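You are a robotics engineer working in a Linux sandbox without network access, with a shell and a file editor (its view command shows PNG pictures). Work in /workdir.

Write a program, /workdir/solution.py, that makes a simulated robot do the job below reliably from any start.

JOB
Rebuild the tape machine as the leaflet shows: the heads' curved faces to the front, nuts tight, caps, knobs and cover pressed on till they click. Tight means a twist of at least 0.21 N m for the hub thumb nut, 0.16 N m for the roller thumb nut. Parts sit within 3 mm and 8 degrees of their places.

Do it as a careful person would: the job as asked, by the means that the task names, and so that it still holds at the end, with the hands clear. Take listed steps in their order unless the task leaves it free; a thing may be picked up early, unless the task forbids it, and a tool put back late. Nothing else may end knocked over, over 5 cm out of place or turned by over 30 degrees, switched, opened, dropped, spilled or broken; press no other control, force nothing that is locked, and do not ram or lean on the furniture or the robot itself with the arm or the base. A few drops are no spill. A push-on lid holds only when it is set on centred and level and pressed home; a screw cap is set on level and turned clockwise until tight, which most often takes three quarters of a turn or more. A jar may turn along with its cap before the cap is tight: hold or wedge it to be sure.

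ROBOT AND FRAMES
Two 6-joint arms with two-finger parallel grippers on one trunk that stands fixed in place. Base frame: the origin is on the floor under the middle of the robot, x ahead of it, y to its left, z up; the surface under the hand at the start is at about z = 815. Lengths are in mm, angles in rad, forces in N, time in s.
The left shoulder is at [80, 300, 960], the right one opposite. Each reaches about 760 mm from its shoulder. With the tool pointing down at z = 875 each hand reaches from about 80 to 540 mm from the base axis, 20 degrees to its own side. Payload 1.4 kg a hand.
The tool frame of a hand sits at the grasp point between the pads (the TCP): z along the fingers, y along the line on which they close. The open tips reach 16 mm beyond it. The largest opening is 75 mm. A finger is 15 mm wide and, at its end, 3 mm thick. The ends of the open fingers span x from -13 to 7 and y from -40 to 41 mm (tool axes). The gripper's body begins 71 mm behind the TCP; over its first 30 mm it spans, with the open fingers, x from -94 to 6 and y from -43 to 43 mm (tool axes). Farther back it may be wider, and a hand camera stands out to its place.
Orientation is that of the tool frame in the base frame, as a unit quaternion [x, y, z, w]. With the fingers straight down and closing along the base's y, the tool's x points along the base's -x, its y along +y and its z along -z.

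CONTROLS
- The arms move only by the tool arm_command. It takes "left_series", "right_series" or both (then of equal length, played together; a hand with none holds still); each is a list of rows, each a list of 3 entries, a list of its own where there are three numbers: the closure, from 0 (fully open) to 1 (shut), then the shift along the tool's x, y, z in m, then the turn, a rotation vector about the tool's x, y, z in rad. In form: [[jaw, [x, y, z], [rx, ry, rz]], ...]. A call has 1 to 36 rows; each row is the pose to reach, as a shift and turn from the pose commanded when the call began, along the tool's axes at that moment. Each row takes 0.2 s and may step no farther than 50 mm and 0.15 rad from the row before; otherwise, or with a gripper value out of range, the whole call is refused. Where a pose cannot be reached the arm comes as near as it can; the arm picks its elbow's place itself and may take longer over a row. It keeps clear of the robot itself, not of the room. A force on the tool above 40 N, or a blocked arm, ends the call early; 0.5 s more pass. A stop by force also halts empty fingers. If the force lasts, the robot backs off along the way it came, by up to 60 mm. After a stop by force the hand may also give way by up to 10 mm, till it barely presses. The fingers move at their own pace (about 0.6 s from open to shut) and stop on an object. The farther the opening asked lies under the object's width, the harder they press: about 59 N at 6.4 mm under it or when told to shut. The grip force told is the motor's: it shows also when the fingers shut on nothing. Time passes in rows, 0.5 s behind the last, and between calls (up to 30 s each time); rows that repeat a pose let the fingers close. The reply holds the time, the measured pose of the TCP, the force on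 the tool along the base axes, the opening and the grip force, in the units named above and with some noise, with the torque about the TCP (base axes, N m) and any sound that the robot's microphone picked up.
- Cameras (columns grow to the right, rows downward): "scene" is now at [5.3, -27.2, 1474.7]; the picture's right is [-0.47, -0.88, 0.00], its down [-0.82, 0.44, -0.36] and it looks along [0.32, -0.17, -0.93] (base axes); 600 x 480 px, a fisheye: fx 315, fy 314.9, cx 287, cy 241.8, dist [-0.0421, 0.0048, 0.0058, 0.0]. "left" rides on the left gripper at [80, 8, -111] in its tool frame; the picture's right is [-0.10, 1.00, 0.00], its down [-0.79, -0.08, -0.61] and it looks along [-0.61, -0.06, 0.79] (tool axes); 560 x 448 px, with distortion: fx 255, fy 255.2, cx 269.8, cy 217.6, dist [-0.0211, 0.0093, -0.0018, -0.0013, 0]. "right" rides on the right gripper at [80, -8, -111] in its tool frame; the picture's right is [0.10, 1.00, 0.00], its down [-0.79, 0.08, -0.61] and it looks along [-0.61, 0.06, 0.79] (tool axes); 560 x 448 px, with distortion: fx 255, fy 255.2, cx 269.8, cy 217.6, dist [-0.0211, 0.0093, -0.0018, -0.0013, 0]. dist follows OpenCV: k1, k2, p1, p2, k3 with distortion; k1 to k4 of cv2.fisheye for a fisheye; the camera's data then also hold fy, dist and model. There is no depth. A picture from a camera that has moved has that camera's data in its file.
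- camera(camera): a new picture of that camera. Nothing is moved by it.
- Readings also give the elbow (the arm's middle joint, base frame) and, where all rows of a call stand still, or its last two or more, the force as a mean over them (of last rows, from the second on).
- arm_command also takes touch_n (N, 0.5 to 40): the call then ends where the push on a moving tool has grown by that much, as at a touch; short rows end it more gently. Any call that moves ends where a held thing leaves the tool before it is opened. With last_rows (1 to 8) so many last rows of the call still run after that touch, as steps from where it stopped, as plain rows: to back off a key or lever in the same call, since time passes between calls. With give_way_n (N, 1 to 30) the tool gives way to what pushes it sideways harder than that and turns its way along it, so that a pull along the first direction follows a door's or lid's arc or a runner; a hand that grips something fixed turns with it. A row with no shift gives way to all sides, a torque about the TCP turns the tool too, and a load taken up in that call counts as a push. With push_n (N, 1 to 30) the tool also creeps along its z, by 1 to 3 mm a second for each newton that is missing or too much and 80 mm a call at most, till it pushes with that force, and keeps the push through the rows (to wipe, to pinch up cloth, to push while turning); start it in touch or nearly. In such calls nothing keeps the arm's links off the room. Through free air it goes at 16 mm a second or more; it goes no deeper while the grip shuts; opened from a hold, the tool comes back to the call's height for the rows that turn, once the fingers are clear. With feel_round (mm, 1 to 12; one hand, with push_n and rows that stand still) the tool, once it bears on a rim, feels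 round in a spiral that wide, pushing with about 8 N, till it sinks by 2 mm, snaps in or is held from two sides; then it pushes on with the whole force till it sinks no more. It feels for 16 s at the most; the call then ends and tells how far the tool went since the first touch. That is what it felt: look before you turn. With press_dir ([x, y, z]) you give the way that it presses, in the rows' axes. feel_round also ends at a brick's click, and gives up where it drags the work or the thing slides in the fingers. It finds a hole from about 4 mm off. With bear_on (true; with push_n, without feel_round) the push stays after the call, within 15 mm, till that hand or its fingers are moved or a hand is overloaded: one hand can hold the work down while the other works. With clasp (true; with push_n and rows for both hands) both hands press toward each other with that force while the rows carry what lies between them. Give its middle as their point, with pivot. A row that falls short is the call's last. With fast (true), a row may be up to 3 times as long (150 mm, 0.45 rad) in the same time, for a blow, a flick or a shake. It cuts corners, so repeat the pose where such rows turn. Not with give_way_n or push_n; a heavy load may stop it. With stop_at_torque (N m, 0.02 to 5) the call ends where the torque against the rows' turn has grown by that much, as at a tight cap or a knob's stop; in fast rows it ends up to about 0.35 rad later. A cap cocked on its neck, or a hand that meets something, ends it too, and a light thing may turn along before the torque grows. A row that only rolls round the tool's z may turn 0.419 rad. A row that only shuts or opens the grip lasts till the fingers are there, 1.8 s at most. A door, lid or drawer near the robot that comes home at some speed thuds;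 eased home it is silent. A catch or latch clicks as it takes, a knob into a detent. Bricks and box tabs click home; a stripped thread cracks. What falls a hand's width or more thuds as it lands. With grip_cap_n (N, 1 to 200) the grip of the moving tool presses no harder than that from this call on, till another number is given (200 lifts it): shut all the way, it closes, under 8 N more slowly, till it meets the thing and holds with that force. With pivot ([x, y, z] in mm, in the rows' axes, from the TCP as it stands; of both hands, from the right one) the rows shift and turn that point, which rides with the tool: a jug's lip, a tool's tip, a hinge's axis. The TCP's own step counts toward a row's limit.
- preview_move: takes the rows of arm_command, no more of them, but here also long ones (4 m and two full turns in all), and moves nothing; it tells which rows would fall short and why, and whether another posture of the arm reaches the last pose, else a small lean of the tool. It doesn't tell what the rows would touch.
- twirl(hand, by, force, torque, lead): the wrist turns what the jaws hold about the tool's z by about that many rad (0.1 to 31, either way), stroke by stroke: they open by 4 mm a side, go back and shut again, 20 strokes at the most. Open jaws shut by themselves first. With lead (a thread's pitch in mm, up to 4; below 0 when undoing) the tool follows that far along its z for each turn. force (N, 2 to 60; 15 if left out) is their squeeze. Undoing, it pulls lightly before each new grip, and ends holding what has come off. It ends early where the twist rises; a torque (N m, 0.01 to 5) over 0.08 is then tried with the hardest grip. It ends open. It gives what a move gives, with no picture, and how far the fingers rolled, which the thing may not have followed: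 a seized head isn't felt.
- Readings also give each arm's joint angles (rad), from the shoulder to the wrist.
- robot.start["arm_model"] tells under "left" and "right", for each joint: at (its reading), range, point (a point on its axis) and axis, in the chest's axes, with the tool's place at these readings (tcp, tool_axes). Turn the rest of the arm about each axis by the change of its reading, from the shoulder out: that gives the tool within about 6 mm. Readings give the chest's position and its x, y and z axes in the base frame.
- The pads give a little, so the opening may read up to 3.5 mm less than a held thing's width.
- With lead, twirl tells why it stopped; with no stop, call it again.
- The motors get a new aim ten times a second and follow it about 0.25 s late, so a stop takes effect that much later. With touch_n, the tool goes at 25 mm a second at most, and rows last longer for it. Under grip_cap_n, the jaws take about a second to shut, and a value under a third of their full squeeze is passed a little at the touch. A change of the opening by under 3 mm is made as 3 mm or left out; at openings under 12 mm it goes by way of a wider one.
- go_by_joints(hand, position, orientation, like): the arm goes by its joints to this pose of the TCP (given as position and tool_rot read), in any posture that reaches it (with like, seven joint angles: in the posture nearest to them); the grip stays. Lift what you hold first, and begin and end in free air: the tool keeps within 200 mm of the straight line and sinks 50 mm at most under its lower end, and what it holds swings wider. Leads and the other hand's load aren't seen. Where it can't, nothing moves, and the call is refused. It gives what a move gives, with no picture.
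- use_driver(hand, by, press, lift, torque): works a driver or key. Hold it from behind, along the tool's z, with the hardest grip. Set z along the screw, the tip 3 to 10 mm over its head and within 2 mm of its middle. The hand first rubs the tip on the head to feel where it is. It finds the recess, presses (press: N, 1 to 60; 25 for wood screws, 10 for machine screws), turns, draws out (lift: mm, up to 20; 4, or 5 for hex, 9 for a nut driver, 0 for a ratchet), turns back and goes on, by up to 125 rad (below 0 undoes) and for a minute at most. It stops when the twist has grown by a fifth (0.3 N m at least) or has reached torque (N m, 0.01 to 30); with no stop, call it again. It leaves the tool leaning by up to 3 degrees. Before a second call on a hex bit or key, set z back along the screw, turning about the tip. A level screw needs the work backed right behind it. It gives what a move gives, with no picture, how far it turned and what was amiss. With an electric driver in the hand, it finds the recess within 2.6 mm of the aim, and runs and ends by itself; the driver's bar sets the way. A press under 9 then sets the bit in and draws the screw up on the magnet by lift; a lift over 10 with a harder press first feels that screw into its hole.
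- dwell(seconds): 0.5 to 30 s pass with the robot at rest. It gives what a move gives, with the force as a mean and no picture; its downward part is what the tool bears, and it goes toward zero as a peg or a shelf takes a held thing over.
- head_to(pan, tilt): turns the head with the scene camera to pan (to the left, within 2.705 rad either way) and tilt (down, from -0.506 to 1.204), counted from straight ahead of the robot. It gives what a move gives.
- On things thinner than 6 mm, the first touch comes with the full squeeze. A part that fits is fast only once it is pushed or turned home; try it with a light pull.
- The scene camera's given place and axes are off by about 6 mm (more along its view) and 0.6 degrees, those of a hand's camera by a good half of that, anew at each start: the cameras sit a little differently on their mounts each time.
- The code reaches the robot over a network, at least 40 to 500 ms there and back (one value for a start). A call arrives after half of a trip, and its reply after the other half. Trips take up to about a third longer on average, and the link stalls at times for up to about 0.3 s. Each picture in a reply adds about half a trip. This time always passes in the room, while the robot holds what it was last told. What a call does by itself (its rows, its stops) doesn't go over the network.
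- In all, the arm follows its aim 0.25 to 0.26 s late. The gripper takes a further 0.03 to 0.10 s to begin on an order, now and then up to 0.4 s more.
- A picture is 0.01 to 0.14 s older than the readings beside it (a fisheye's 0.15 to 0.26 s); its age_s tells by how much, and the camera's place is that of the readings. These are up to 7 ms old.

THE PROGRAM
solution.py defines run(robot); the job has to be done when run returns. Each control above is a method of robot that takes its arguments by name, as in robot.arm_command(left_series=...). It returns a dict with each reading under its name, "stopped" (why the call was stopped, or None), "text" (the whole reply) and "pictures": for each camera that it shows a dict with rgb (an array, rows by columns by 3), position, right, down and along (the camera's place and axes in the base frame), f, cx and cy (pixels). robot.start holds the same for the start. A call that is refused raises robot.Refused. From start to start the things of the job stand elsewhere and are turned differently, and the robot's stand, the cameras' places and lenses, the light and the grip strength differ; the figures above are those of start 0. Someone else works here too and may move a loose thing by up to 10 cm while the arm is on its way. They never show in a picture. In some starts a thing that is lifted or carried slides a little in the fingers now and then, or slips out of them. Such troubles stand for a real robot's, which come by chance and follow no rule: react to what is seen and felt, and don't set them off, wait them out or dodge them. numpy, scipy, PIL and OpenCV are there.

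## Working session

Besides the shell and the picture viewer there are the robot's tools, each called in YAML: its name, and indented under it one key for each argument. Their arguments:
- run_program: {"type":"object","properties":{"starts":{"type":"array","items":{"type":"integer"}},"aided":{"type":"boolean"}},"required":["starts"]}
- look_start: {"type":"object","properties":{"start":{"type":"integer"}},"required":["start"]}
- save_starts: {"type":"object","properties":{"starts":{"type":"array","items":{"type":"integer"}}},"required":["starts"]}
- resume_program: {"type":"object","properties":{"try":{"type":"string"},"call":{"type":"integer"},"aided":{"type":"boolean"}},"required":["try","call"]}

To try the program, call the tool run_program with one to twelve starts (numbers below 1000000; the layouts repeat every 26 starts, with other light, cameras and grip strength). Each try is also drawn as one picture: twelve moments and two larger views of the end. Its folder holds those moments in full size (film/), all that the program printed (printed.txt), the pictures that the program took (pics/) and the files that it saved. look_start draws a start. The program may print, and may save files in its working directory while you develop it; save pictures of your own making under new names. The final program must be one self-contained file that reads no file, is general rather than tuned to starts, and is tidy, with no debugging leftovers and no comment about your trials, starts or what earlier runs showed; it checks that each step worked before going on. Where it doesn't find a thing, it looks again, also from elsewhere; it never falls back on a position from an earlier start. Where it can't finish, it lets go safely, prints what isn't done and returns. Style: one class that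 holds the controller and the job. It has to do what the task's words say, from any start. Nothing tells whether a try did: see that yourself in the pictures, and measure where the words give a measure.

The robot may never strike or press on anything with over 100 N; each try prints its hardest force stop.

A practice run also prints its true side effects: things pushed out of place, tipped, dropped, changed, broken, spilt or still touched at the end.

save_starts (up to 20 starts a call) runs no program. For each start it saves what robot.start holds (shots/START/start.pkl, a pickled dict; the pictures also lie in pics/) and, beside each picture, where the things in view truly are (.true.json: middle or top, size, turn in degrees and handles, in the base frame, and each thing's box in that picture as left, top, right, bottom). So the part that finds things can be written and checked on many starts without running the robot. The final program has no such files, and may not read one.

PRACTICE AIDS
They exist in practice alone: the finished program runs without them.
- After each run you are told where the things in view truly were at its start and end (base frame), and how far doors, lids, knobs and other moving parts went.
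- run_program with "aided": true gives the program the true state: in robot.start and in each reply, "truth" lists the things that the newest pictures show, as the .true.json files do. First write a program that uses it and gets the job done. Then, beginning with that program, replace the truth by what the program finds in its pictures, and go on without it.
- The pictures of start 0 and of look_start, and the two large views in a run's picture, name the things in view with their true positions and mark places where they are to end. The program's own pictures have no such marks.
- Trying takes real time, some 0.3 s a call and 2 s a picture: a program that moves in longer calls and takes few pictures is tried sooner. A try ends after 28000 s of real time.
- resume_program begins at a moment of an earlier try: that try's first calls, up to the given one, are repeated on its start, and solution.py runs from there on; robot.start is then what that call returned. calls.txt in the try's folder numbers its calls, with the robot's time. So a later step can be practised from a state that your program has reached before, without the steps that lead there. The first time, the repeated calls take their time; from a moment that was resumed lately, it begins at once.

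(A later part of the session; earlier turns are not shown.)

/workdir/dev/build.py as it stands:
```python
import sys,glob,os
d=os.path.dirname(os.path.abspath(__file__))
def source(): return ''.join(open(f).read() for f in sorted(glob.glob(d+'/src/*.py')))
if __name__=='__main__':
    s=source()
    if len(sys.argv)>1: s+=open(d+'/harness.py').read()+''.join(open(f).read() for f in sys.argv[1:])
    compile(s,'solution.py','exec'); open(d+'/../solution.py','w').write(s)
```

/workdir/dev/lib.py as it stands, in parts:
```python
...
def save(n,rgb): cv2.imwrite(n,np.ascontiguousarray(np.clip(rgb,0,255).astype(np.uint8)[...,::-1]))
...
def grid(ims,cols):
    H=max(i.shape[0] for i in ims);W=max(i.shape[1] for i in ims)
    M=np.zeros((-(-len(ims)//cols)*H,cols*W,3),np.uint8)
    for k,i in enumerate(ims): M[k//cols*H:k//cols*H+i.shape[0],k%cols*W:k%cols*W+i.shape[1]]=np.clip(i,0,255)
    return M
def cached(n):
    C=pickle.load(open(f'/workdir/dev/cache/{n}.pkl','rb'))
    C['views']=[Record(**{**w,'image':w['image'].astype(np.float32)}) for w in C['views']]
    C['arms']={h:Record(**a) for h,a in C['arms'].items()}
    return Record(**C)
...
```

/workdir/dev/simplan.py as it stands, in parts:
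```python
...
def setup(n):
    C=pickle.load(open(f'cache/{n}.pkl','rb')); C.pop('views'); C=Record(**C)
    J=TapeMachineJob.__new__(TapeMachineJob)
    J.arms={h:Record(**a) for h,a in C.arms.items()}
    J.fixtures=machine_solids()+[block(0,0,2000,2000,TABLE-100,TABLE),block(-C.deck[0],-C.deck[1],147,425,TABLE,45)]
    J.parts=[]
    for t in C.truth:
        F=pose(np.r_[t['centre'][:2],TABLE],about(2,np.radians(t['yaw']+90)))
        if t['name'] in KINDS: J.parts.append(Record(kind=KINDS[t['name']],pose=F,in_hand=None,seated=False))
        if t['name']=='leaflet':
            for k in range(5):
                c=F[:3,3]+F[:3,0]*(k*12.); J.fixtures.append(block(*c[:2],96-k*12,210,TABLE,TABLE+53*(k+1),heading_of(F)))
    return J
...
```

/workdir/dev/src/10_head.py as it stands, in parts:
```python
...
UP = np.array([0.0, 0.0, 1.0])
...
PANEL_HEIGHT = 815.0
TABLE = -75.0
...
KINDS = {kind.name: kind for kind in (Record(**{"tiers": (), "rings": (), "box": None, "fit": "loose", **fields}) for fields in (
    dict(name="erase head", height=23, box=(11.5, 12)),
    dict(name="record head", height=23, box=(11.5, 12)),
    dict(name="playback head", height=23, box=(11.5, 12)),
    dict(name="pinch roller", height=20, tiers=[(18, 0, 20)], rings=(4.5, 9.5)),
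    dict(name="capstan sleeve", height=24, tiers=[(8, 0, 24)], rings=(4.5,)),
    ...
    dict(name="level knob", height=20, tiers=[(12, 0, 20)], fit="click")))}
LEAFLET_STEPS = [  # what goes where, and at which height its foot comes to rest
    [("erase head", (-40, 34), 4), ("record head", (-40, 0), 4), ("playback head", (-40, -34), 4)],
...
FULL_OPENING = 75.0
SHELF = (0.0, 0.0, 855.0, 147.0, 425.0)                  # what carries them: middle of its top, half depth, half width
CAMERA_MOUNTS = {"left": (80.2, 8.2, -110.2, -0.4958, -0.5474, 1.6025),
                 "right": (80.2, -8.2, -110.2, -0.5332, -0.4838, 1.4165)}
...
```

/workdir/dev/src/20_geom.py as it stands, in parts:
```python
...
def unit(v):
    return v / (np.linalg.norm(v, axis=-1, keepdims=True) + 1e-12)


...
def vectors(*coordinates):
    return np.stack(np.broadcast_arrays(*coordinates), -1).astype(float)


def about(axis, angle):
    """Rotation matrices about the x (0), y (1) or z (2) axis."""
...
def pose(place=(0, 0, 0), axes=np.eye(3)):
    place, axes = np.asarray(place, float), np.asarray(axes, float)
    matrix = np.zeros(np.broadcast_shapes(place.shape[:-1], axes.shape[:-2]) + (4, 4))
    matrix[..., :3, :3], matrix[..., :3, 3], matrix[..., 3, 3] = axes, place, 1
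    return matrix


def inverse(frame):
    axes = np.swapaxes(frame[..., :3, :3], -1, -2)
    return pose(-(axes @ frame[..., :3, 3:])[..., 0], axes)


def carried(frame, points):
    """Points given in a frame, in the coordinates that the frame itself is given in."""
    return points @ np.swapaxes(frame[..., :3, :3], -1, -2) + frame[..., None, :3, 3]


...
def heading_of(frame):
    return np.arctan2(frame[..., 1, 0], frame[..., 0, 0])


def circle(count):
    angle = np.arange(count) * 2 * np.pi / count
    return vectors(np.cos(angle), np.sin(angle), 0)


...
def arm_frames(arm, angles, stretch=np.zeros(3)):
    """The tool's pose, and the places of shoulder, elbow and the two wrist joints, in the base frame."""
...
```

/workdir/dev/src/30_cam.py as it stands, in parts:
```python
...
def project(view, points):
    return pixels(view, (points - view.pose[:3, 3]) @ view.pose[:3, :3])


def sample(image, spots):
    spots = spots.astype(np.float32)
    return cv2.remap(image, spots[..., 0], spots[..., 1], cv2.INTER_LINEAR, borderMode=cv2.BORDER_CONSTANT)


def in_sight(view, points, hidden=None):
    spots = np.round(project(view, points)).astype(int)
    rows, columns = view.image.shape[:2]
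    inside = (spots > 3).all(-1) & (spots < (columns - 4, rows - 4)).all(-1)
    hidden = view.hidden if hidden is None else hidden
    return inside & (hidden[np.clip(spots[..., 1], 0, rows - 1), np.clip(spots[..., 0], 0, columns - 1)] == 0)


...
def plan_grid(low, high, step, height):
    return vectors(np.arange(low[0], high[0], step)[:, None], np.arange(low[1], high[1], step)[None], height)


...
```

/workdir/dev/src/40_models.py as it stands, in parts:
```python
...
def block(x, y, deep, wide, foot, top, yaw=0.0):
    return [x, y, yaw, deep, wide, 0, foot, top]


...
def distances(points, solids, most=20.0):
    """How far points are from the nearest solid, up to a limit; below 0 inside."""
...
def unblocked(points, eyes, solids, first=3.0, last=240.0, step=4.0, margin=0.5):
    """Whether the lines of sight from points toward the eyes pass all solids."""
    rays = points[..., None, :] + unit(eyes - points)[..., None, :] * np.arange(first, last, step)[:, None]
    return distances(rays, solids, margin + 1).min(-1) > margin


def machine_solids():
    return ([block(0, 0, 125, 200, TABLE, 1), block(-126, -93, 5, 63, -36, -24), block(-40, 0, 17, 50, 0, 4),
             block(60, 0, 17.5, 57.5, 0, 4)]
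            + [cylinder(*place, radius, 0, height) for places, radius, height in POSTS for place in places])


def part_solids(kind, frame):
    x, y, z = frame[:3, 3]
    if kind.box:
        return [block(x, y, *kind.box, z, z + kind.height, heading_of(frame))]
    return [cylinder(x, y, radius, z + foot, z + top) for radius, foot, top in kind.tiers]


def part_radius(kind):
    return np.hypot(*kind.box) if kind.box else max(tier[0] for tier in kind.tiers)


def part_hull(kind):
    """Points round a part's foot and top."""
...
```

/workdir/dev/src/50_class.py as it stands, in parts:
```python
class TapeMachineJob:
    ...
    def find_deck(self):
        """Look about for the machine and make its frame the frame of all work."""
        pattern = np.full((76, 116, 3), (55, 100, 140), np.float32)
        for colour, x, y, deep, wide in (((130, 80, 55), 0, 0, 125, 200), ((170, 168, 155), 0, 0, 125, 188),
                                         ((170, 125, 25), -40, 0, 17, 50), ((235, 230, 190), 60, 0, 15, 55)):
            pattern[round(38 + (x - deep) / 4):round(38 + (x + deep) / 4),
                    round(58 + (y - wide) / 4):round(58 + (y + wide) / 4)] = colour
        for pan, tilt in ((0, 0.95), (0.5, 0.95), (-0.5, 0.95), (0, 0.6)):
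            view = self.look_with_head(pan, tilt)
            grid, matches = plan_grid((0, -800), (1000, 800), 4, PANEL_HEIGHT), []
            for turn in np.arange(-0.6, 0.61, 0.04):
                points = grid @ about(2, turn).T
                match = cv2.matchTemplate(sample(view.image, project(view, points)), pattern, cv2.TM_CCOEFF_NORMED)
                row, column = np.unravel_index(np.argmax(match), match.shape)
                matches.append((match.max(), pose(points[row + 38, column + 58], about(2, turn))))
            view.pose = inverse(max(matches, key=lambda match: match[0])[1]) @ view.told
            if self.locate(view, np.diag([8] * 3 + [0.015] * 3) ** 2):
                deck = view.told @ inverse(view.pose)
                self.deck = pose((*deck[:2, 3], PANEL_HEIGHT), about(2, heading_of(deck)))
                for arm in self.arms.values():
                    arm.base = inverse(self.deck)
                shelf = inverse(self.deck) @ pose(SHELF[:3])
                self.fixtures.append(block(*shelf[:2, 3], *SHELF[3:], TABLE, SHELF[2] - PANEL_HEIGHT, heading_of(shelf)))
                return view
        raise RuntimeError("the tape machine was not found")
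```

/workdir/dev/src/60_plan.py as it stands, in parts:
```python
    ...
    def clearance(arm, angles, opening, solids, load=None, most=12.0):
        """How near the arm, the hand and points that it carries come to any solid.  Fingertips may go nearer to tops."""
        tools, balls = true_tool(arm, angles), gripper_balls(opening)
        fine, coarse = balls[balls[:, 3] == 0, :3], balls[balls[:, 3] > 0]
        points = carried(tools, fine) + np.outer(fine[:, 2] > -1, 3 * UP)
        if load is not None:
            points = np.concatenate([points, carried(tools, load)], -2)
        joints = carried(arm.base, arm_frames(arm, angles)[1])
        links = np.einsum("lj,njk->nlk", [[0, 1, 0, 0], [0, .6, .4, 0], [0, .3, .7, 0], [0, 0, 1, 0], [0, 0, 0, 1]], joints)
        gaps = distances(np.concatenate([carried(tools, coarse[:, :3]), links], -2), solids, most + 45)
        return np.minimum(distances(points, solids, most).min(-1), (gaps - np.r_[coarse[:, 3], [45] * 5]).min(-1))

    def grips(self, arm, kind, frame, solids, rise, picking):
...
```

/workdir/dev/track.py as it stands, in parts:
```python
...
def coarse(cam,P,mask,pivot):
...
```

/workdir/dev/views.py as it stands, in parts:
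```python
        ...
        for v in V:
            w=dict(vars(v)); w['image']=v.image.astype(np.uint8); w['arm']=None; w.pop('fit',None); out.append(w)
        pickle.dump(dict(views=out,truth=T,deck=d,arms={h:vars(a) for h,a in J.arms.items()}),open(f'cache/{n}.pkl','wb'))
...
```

```bash
cd /workdir/dev; cat > t20.py <<'E'
exec(open('t19.py').read().split("GB={")[0])
def sdf(P,d):
    q=np.abs(P-(0,0,(d[1]+d[2])/2))-(d[0],d[3],(d[2]-d[1])/2)
    a=np.linalg.norm(np.maximum(q,0),axis=-1)+np.minimum(q.max(-1),0)
    c=np.linalg.norm(np.stack([P[...,0]-d[4],np.abs(P[...,1])-300,np.maximum(P[...,2]-d[6],0)+np.maximum(860-P[...,2],0)],-1),axis=-1)-d[5]
    return np.minimum(a,c)
def parts(x):
    S=x[7:].reshape(-1,4); y=S[:,1]
    P=np.concatenate([carried(T,S[:,:3]),carried(T,S[:,:3]*(1,-1,1))],1)
    return (sdf(P,x[:7])-np.r_[S[:,3],S[:,3]]).reshape(len(T),2,-1).min(1)
rng=np.random.default_rng(0); out=[]
for trial in range(14):
    S0=np.array([(0,3,0,30),(-10,3,-35,50),(-10,20,-70,50),(-75,20,-70,50),(80,3,-120,40),(40,3,-120,40),(-44,3,-140,55)],float)
    x0=np.r_[145,810,853,415,60,45,980,S0.ravel()]; sd=np.r_[10,30,10,30,10,30,40,[40]*S0.size]
    f=least_squares(lambda x:np.r_[parts(x).min(1)/2,(x-x0)/sd],x0+rng.normal(size=len(x0))*sd*.3,loss='soft_l1')
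    out.append((f.cost,f.x))
for c,x in sorted(out,key=lambda o:o[0])[:3]:
    p=parts(x); r=p.min(1); print(round(c),x[:7].round(),np.percentile(r,[2,10,50,90,98])); print(np.c_[x[7:].reshape(-1,4),np.bincount(p.argmin(1),minlength=7)].round())
print([ (o,np.median(r[op==o])) for o in set(op)])
E
OMP_NUM_THREADS=1 python3 t20.py
```

```text
[("the arm would meet the robot's body", 516), ('every row is in reach', 187), ('joint 4 at its end (1 is at the shoulder)', 155), ("the arm can't take that pose from this posture", 38), ('the arm is stretched', 3), ('the arm would meet the other arm', 1)] 513
379 [154. 785. 854. 424.  65.  49. 970.] [-9.98 -3.46 -0.02  3.28  7.66]
[[   7.    7.   12.    4.    1.]
 [  -3.   37.   -0.   23.  129.]
 [  -3.   50.  -53.   25.  119.]
 [ -83.   49.  -61.   25.   53.]
 [  98.  -17. -125.   10.  119.]
 [  83.   -5. -115.   17.   68.]
 [ -38.  -17.  -60.   57.   24.]]
385 [158. 802. 856. 429.  66.  52. 969.] [-9.55 -3.   -0.02  3.35  9.25]
[[  -0.   37.    7.   14.   97.]
 [ -13.   35.  -23.   28.   50.]
 [  -5.   49.  -54.   23.  116.]
 [ -81.   45.  -63.   26.   58.]
 [  84.   -6. -124.   20.  173.]
 [  67.    0. -119.   21.   19.]
 [ -52.   -5. -139.   39.    0.]]
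385 [155. 799. 855. 426.  67.  48. 971.] [-9.28 -3.7  -0.03  3.1   7.82]
[[  -3.  -37.   -0.   23.  130.]
 [  -6.  -48.  -53.   27.  132.]
 [ -69.   69.   -8.   -9.   14.]
 [ -87.   52.  -61.   21.   49.]
 [  98.   19. -126.    9.  101.]
 [  80.    2. -122.   24.   87.]
 [ -55.    1. -142.   38.    0.]]
[(np.float64(60.0), np.float64(-0.05399498538697145)), (np.float64(37.5), np.float64(-0.11852537158052634)), (np.float64(22.500000000000004), np.float64(0.029037462270885328))]
```

```bash
cd /workdir/dev; python3 - <<'E'
s=open('src/10_head.py').read()
s=s.replace('''SHELF = (0.0, 0.0, 855.0, 147.0, 425.0)                  # what carries them: middle of its top, half depth, half width
''','''BODY = [[0, 0, 0, 155, 426, 0, 800, 855], [66, 300, 0, 0, 0, 49, 855, 1010], [66, -300, 0, 0, 0, 49, 855, 1010]]
BODY_GUARDS = np.array([(84, 0, -123, 23), (-50, 0, -140, 39)] + [   # balls on the hand that the robot keeps off its body
    (x, side * y, z, radius) for side in (1, -1) for x, y, z, radius in ((-3, 37, 0, 23), (-5, 49, -54, 26), (-83, 49, -61, 25))])
''')
open('src/10_head.py','w').write(s)
s=open('src/50_class.py').read()
s=s.replace('''                shelf = inverse(self.deck) @ pose(SHELF[:3])
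                self.fixtures.append(block(*shelf[:2, 3], *SHELF[3:], TABLE, SHELF[2] - PANEL_HEIGHT, heading_of(shelf)))
''','''                base = inverse(self.deck)
                self.fixtures.append(block(*base[:2, 3], 147, 420, 798 - PANEL_HEIGHT, 855 - PANEL_HEIGHT, heading_of(base)))
''')
open('src/50_class.py','w').write(s)
s=open('src/20_geom.py').read()
s+='''

def body_room(arm, angles):
    """How far the hand is from where the robot would hold it off its own body."""
    guards = carried(arm_frames(arm, angles)[0], BODY_GUARDS[:, :3])
    return (distances(guards, BODY, 70) - BODY_GUARDS[:, 3]).min(-1)
'''
open('src/20_geom.py','w').write(s)
s=open('src/60_plan.py').read()
s=s.replace('''        return np.minimum(distances(points, solids, most).min(-1), (gaps - np.r_[coarse[:, 3], [45] * 5]).min(-1))
''','''        return np.min([distances(points, solids, most).min(-1), (gaps - np.r_[coarse[:, 3], [45] * 5]).min(-1),
                       body_room(arm, angles) - 1], 0)
''')
open('src/60_plan.py','w').write(s)
s=open('simplan.py').read()
s=s.replace("block(-C.deck[0],-C.deck[1],147,425,TABLE,45)","block(-C.deck[0],-C.deck[1],147,420,-17,40)")
open('simplan.py','w').write(s)
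s=open('views.py').read()
s=s.replace("w['arm']=None;","w['arm']=None; w['hidden']=v.hidden.astype(bool);")
open('views.py','w').write(s)
E
export OMP_NUM_THREADS=1; (python3 views.py 0 1 2 3 4 5 6 7 8 9 10 11 > /tmp/v1.txt 2>&1 &  python3 views.py 12 13 14 15 16 17 18 19 20 21 22 23 > /tmp/v2.txt 2>&1; wait); cat /tmp/v1.txt /tmp/v2.txt | tr '\n' ' '
sed -i "s/'image':w\['image'\].astype(np.float32)}/'image':w['image'].astype(np.float32),'hidden':w['hidden'].astype(np.uint8)}/" lib.py
python3 t17.py
```

```text
0 +++----++++-+++++++--+ 1 +++----+++--+++++++--+ 2 +++----++++-+-+-+++--+ 3 +++-+-+++++-+-+++++-++ 4 +++-+-+++++----++++-++ 5 +++-+-+++++----++++-+- 6 +++-+-+++++---+++++-+- 7 +++---+++++-+-+++++-++ 8 +++-+-+++++---+++++-++ 9 +++-+-+++++-+-+++++-++ 10 +++-+-+++++----++++-+- 11 +++-+-+++++---+++++-++ 12 +++---+++++-+-+++++--+ 13 +++-+-+++++---+++++-+- 14 +++-+-+--++-+-+++++-++ 15 +++-+-+++++---+++++-++ 16 +++---++++--+++++++--+ 17 +++-+++++++---+++++-+- 18 +++-+-+++++---+++++-+- 19 +++-+++++++----+++--+- 20 +++---+++++-+-+++++--+ 21 +++----++++-+++++++--+ 22 +++-+-+++++---+++++-+- 23 +++-+-+++++---+++++-++ hub adaptor        34 mean [ 0.32  0.2  -0.05 -0.    0.69] sd [0.75 0.92 0.04 0.   0.12]
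reel table         22 mean [ 0.4  -0.26  0.01  0.    0.69] sd [0.67 0.91 0.11 0.   0.15]
guide roller       61 mean [-0.03 -0.04  0.05  0.    0.88] sd [1.08 1.07 0.04 0.   0.1 ]
erase head         25 mean [-0.14 -0.11 -0.03  0.02  0.89] sd [1.12 1.3  0.04 0.03 0.12]
record head        33 mean [-0.59 -0.42 -0.04  0.    0.85] sd [0.67 0.6  0.03 0.03 0.14]
playback head      36 mean [-0.61 -0.28 -0.03  0.01  0.85] sd [1.05 0.79 0.03 0.02 0.15]
hub thumb nut      47 mean [-0.72  0.28 -0.03 -0.    0.69] sd [1.13 0.93 0.03 0.   0.09]
level knob         44 mean [ 0.12  0.15 -0.01 -0.    0.7 ] sd [1.13 0.79 0.02 0.   0.11]
roller cap         42 mean [-0.76  0.51 -0.02 -0.    0.89] sd [1.27 1.35 0.03 0.   0.14]
head cover         9 mean [ 0.55  1.23 -0.13 -0.    0.9 ] sd [1.19 0.61 0.09 0.01 0.07]
pinch roller       19 mean [-0.14 -0.01 -0.08  0.    0.75] sd [0.98 0.61 0.03 0.   0.1 ]
roller thumb nut   25 mean [-0.39  0.64 -0.04 -0.    0.65] sd [0.9  0.78 0.02 0.   0.11]
capstan sleeve     29 mean [ 0.02  0.28 -0.05 -0.    0.81] sd [0.79 0.83 0.03 0.   0.21]
```

```bash
cd /workdir/dev; cat > src/45_find.py <<'E'


# ---------------------------------------------------------------------------------------------------- finding things

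def part_faces(kind):
    """Spots on a part, as rows of place (3), normal (3), area and the number of their paint."""
    paints, step = [list(PAINTS).index(paint) for paint in kind.paints], max(2.5, part_radius(kind) / 5.5)
    top, side, patch = paints[0], paints[1], paints[-1]
    half = kind.box or (kind.tiers[-1][0],) * 2
    x, y = (np.ravel(a) for a in np.meshgrid(*((np.arange(n) + 0.5) / n * 2 * h - h for h in half for n in [round(2 * h / step)])))
    area, radius = 4 * half[0] * half[1] / len(x), np.hypot(x, y)
    paint = np.full(len(x), top)
    if kind.box:
        kept = np.ones(len(x), bool) if kind.name == "head cover" else x > -11.5 + 6 * (np.abs(y) / 11.5) ** 2.4
        paint[x < -5.5] = patch
        along = np.linspace(-0.8, 0.8, 5)
        rim = np.vstack([vectors(*pair, 0) for s in (1, -1) for pair in ((along, s), (s, along))])
        normals, rim = np.trunc(rim), rim * (*half, 0)
        widths = np.abs(normals[:, :2]) @ half[::-1] * 2 / 5
        plain = (rim[:, 0] > -5.5) | (kind.name == "head cover")
        rim, normals, widths = rim[plain], normals[plain], widths[plain]
    else:
        kept = (radius < half[0]) & (radius > min(kind.rings, default=0))
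        if kind.name == "pinch roller":
            paint[radius < kind.rings[1]] = patch
        normals = circle(14)
        rim, widths = normals * half[0], np.full(14, 2 * np.pi * half[0] / 14)
    faces = [np.column_stack([vectors(x, y, kind.height), np.tile(UP, (len(x), 1)), np.full(len(x), area), paint])[kept]]
    for share in (0.2, 0.5, 0.8):
        faces.append(np.column_stack([rim + share * kind.height * UP, normals, widths * kind.height / 3, np.full(len(rim), side)]))
    return np.vstack(faces)


def tones(image, reference):
    """Colours as brightness, redness and greenness against a reference colour."""
    red, green, blue = np.moveaxis(np.log((image + 8) / (reference + 8)), -1, 0)
    return np.stack([(red + green + blue) / 3, red - blue, green - (red + blue) / 2], -1)
E
python3 - <<'E'
s=open('src/10_head.py').read()
P={"erase head":("red","red shade","steel"),"record head":("blue","blue shade","steel"),"playback head":("green","green shade","steel"),
"pinch roller":("black","black shade","steel"),"capstan sleeve":("brass","brass shade"),"roller thumb nut":("brass","brass shade"),"head cover":("cream","cream shade","cream"),
"guide roller":("white","white shade"),"roller cap":("yellow","yellow shade"),"reel table":("black","steel shade"),"hub adaptor":("orange","orange shade"),"hub thumb nut":("black","black shade"),"level knob":("steel","black shade")}
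for k,v in P.items(): s=s.replace(f'dict(name="{k}", ',f'dict(name="{k}", paints={v!r}, '.replace("'",'"'))
names=sorted({x for v in P.values() for x in v})
s=s.replace("LEAFLET_STEPS = [","PAINTS = dict.fromkeys(%r)\nLEAFLET_STEPS = ["%names)
open('src/10_head.py','w').write(s)
E
cat > t21.py <<'E'
from lib import *
import collections
R=collections.defaultdict(list); N=list(PAINTS); rng=np.random.default_rng(0)
for n in range(0,24):
    C=cached(n); S=machine_solids()
    T=[(KINDS[t['name']],pose(np.r_[t['centre'][:2],TABLE],about(2,np.radians(t['yaw']+90)))) for t in C.truth if t['name'] in KINDS]
    PS=[s for k,F in T for s in part_solids(k,F)]
    for vi,v in enumerate(C.views):
        if not v.located or (v.fisheye and vi>2): continue
        e=v.pose[:3,3]
        g=plan_grid((-190,-520),(200,520),9,TABLE).reshape(-1,3); g=g[in_sight(v,g)]; g=g[unblocked(g,e,S+PS,margin=5,step=8)&(g[:,0]>165-C.deck[0])]
        if len(g)<300: continue
        col=sample(v.image,project(v,g)[None])[0]; ref=np.median(col,0)
        R['table',v.fisheye].append(tones(col[rng.integers(len(col),size=40)],ref))
        for k,F in T:
            hull=carried(F,part_hull(k))
            if (not v.fisheye and np.linalg.norm(e-F[:3,3])>480) or not in_sight(v,hull).all() or not unblocked(hull,e,S).all() or F[0,3]+C.deck[0]<200: continue
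            f=part_faces(k); P=carried(F,f[:,:3]); w=((f[:,3:6]@F[:3,:3].T)*unit(e-P)).sum(1)*f[:,6]
            c=tones(sample(v.image,project(v,P)[None])[0],ref)
            for p in set(f[:,7]):
                m=(f[:,7]==p)&(w>0.25*f[:,6])
                if m.sum()>=2: R[N[int(p)],v.fisheye].append(c[m][rng.choice(m.sum(),4,p=w[m]/w[m].sum())])
for k in sorted(R):
    r=np.vstack(R[k]); q=np.percentile(r,[10,50,90],axis=0); print(f'{k[0]:13s}',int(k[1]),'%5d'%len(r),' '.join('[%5.2f %5.2f %5.2f]'%tuple(q[:,i]) for i in range(3)))
pickle.dump(dict(R),open('tones.pkl','wb'))
E
OMP_NUM_THREADS=1 python3 t21.py
```

```text
black         0   572 [-1.22 -0.92 -0.35] [ 0.16  0.53  0.61] [-0.06 -0.04 -0.01]
black         1   992 [-1.21 -0.91 -0.25] [ 0.09  0.42  0.57] [-0.06 -0.04 -0.01]
black shade   0   600 [-1.80 -1.32 -0.68] [-0.03  0.14  0.46] [-0.06 -0.03 -0.00]
black shade   1  1160 [-1.66 -1.16 -0.58] [-0.08  0.09  0.46] [-0.05 -0.02  0.02]
blue          0   168 [-0.16  0.01  0.14] [-0.40 -0.21 -0.02] [-0.10 -0.07 -0.04]
blue          1   276 [-0.17 -0.01  0.10] [-0.35 -0.26  0.01] [-0.09 -0.06 -0.04]
blue shade    0   120 [-1.43 -1.02 -0.59] [-0.67 -0.54 -0.38] [-0.09 -0.06 -0.03]
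blue shade    1   164 [-1.03 -0.76 -0.51] [-0.71 -0.43 -0.19] [-0.06 -0.03  0.00]
brass         0   300 [-0.43 -0.18  0.19] [ 0.43  1.34  1.80] [-0.01  0.19  0.34]
brass         1   508 [-0.40 -0.14  0.09] [ 0.42  0.98  1.53] [-0.02  0.06  0.21]
brass shade   0   276 [-1.14 -0.87 -0.47] [ 0.16  0.91  1.48] [ 0.01  0.19  0.35]
brass shade   1   508 [-0.93 -0.61 -0.28] [ 0.25  0.71  1.30] [ 0.00  0.09  0.24]
cream         0    36 [ 0.35  0.59  0.63] [ 0.28  0.54  0.65] [-0.06 -0.01 -0.00]
cream         1   244 [ 0.53  0.62  0.67] [ 0.52  0.61  0.65] [-0.03 -0.02 -0.01]
cream shade   0    24 [-0.18  0.06  0.26] [ 0.43  0.54  0.70] [-0.03 -0.01 -0.00]
cream shade   1   228 [-0.21  0.01  0.21] [ 0.46  0.59  0.68] [-0.03 -0.01  0.01]
green         0   180 [-0.35 -0.13  0.07] [ 0.21  0.34  0.40] [ 0.17  0.39  0.50]
green         1   220 [-0.20 -0.06  0.05] [ 0.16  0.32  0.42] [ 0.20  0.33  0.43]
green shade   0    80 [-1.49 -1.02 -0.60] [-0.09  0.01  0.15] [ 0.13  0.37  0.50]
green shade   1   112 [-1.46 -0.83 -0.50] [-0.21 -0.05  0.20] [ 0.09  0.25  0.52]
orange        0   188 [-0.36 -0.00  0.15] [ 0.61  1.52  1.87] [-0.08  0.07  0.14]
orange        1   492 [-0.09  0.08  0.20] [ 0.51  1.36  1.75] [-0.08  0.01  0.09]
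orange shade  0   184 [-1.00 -0.60 -0.20] [ 1.38  1.88  2.12] [-0.08  0.02  0.10]
orange shade  1   492 [-0.85 -0.44 -0.08] [ 1.37  1.91  2.40] [-0.06  0.05  0.17]
red           0   152 [-0.31 -0.17  0.07] [ 0.86  1.38  1.64] [-0.50 -0.43 -0.23]
red           1   276 [-0.21 -0.09  0.07] [ 0.81  1.27  1.57] [-0.49 -0.40 -0.26]
red shade     0    96 [-1.30 -0.96 -0.46] [ 0.45  1.20  1.47] [-0.61 -0.54 -0.25]
red shade     1   224 [-1.09 -0.77 -0.42] [ 0.44  0.89  1.60] [-0.63 -0.42 -0.23]
steel         0   824 [-0.15  0.22  0.50] [ 0.30  0.50  0.63] [-0.07 -0.04 -0.01]
steel         1  1552 [-0.20  0.20  0.42] [ 0.28  0.48  0.64] [-0.12 -0.05  0.01]
steel shade   0   136 [-0.68 -0.41  0.18] [-0.03  0.11  0.39] [-0.05 -0.02  0.00]
steel shade   1   396 [-0.79 -0.50 -0.24] [ 0.05  0.20  0.34] [-0.05 -0.03 -0.01]
table         0  8800 [-0.21  0.00  0.12] [-0.04  0.00  0.05] [-0.02 -0.00  0.01]
table         1  2880 [-0.15 -0.00  0.13] [-0.04  0.00  0.05] [-0.02 -0.00  0.01]
white         0   268 [ 0.38  0.57  0.71] [ 0.30  0.43  0.50] [-0.07 -0.05 -0.04]
white         1   492 [ 0.39  0.58  0.70] [ 0.30  0.43  0.52] [-0.07 -0.05 -0.03]
white shade   0   220 [-0.25  0.13  0.42] [ 0.35  0.43  0.49] [-0.06 -0.05 -0.03]
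white shade   1   484 [ 0.05  0.28  0.46] [ 0.32  0.43  0.50] [-0.06 -0.05 -0.04]
yellow        0   264 [-0.06  0.20  0.33] [ 0.56  1.24  1.60] [ 0.07  0.28  0.40]
yellow        1   576 [ 0.15  0.30  0.40] [ 0.59  1.06  1.45] [ 0.06  0.19  0.32]
yellow shade  0   244 [-0.56 -0.22  0.05] [ 0.67  1.43  1.74] [ 0.06  0.31  0.43]
yellow shade  1   576 [-0.29 -0.07  0.18] [ 0.77  1.11  1.47] [ 0.10  0.21  0.32]
```

```bash
cd /workdir/dev; cat > t22.py <<'E'
from lib import *
ims=[]
for n in (0,2,10,16,19,23):
    C=cached(n); v=C.views[0]
    g=plan_grid((-300,-700),(600,700),3,TABLE); im=sample(v.image,project(v,g))
    ref=np.median(im[60:150,20:-20].reshape(-1,3),0); t=tones(im,ref)
    fg=1-np.exp(-((t/(0.6,0.12,0.06))**2).sum(-1)/2)
    out=np.ascontiguousarray(np.where(fg[...,None]>0.7,im,im*.3).astype(np.uint8))
    for tt in C.truth:
        if tt['name']=='leaflet':
            pts=np.array([(a*tt['size'][0]/2,b*tt['size'][1]/2,0) for a,b in((1,1),(1,-1),(-1,-1),(-1,1))])@about(2,np.radians(tt['yaw'])).T+tt['centre']
            cv2.polylines(out,[((pts[:,:2]-(-300,-700))/3)[:,::-1].astype(np.int32)],True,(255,0,255))
    ims.append(out[::-1,::-1])
save('/tmp/a.png',grid(ims,3))
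E
OMP_NUM_THREADS=1 python3 t22.py && echo ok
```

```text
ok
```

View /tmp/a.png

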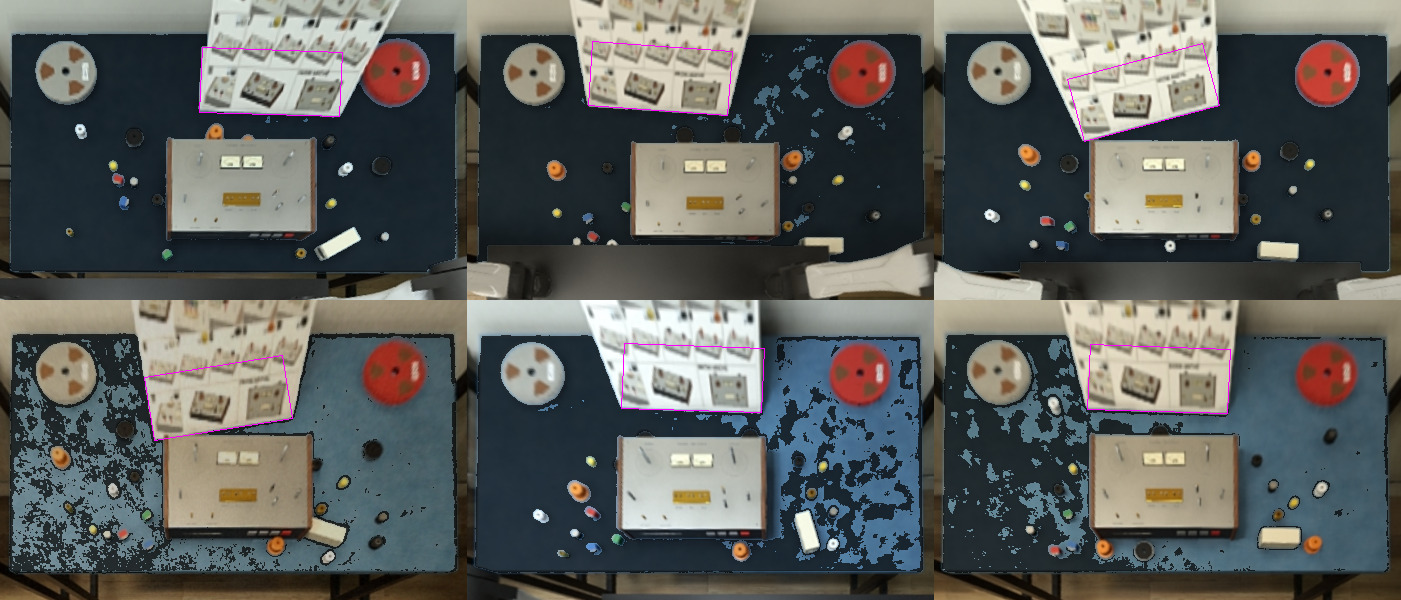

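```bash
cd /workdir; ls; ls dev dev/src; wc -l dev/src/*
```

```text
dev
pics
runs
shots
solution.py
start0
dev:
aid.py
build.py
cache
cam.py
e1.py
e2.py
e3.py
e4.py
harness.py
kin.py
layouts.pkl
lib.py
mont.py
show.py
simplan.py
src
t1.py
t10.py
t11.py
t12.py
t13.py
t14.py
t15.py
t16.py
t17.py
t18.py
t19.py
t2.py
t20.py
t21.py
t22.py
t3.py
t4.py
t5.py
t6.py
t7.py
t8.py
t9.py
tones.pkl
track.py
truth.py
views.py

dev/src:
10_head.py
20_geom.py
30_cam.py
40_models.py
45_find.py
50_class.py
60_plan.py
70_act.py
   69 dev/src/10_head.py
  149 dev/src/20_geom.py
  168 dev/src/30_cam.py
  178 dev/src/40_models.py
   37 dev/src/45_find.py
  215 dev/src/50_class.py
  147 dev/src/60_plan.py
   52 dev/src/70_act.py
 1015 total
```

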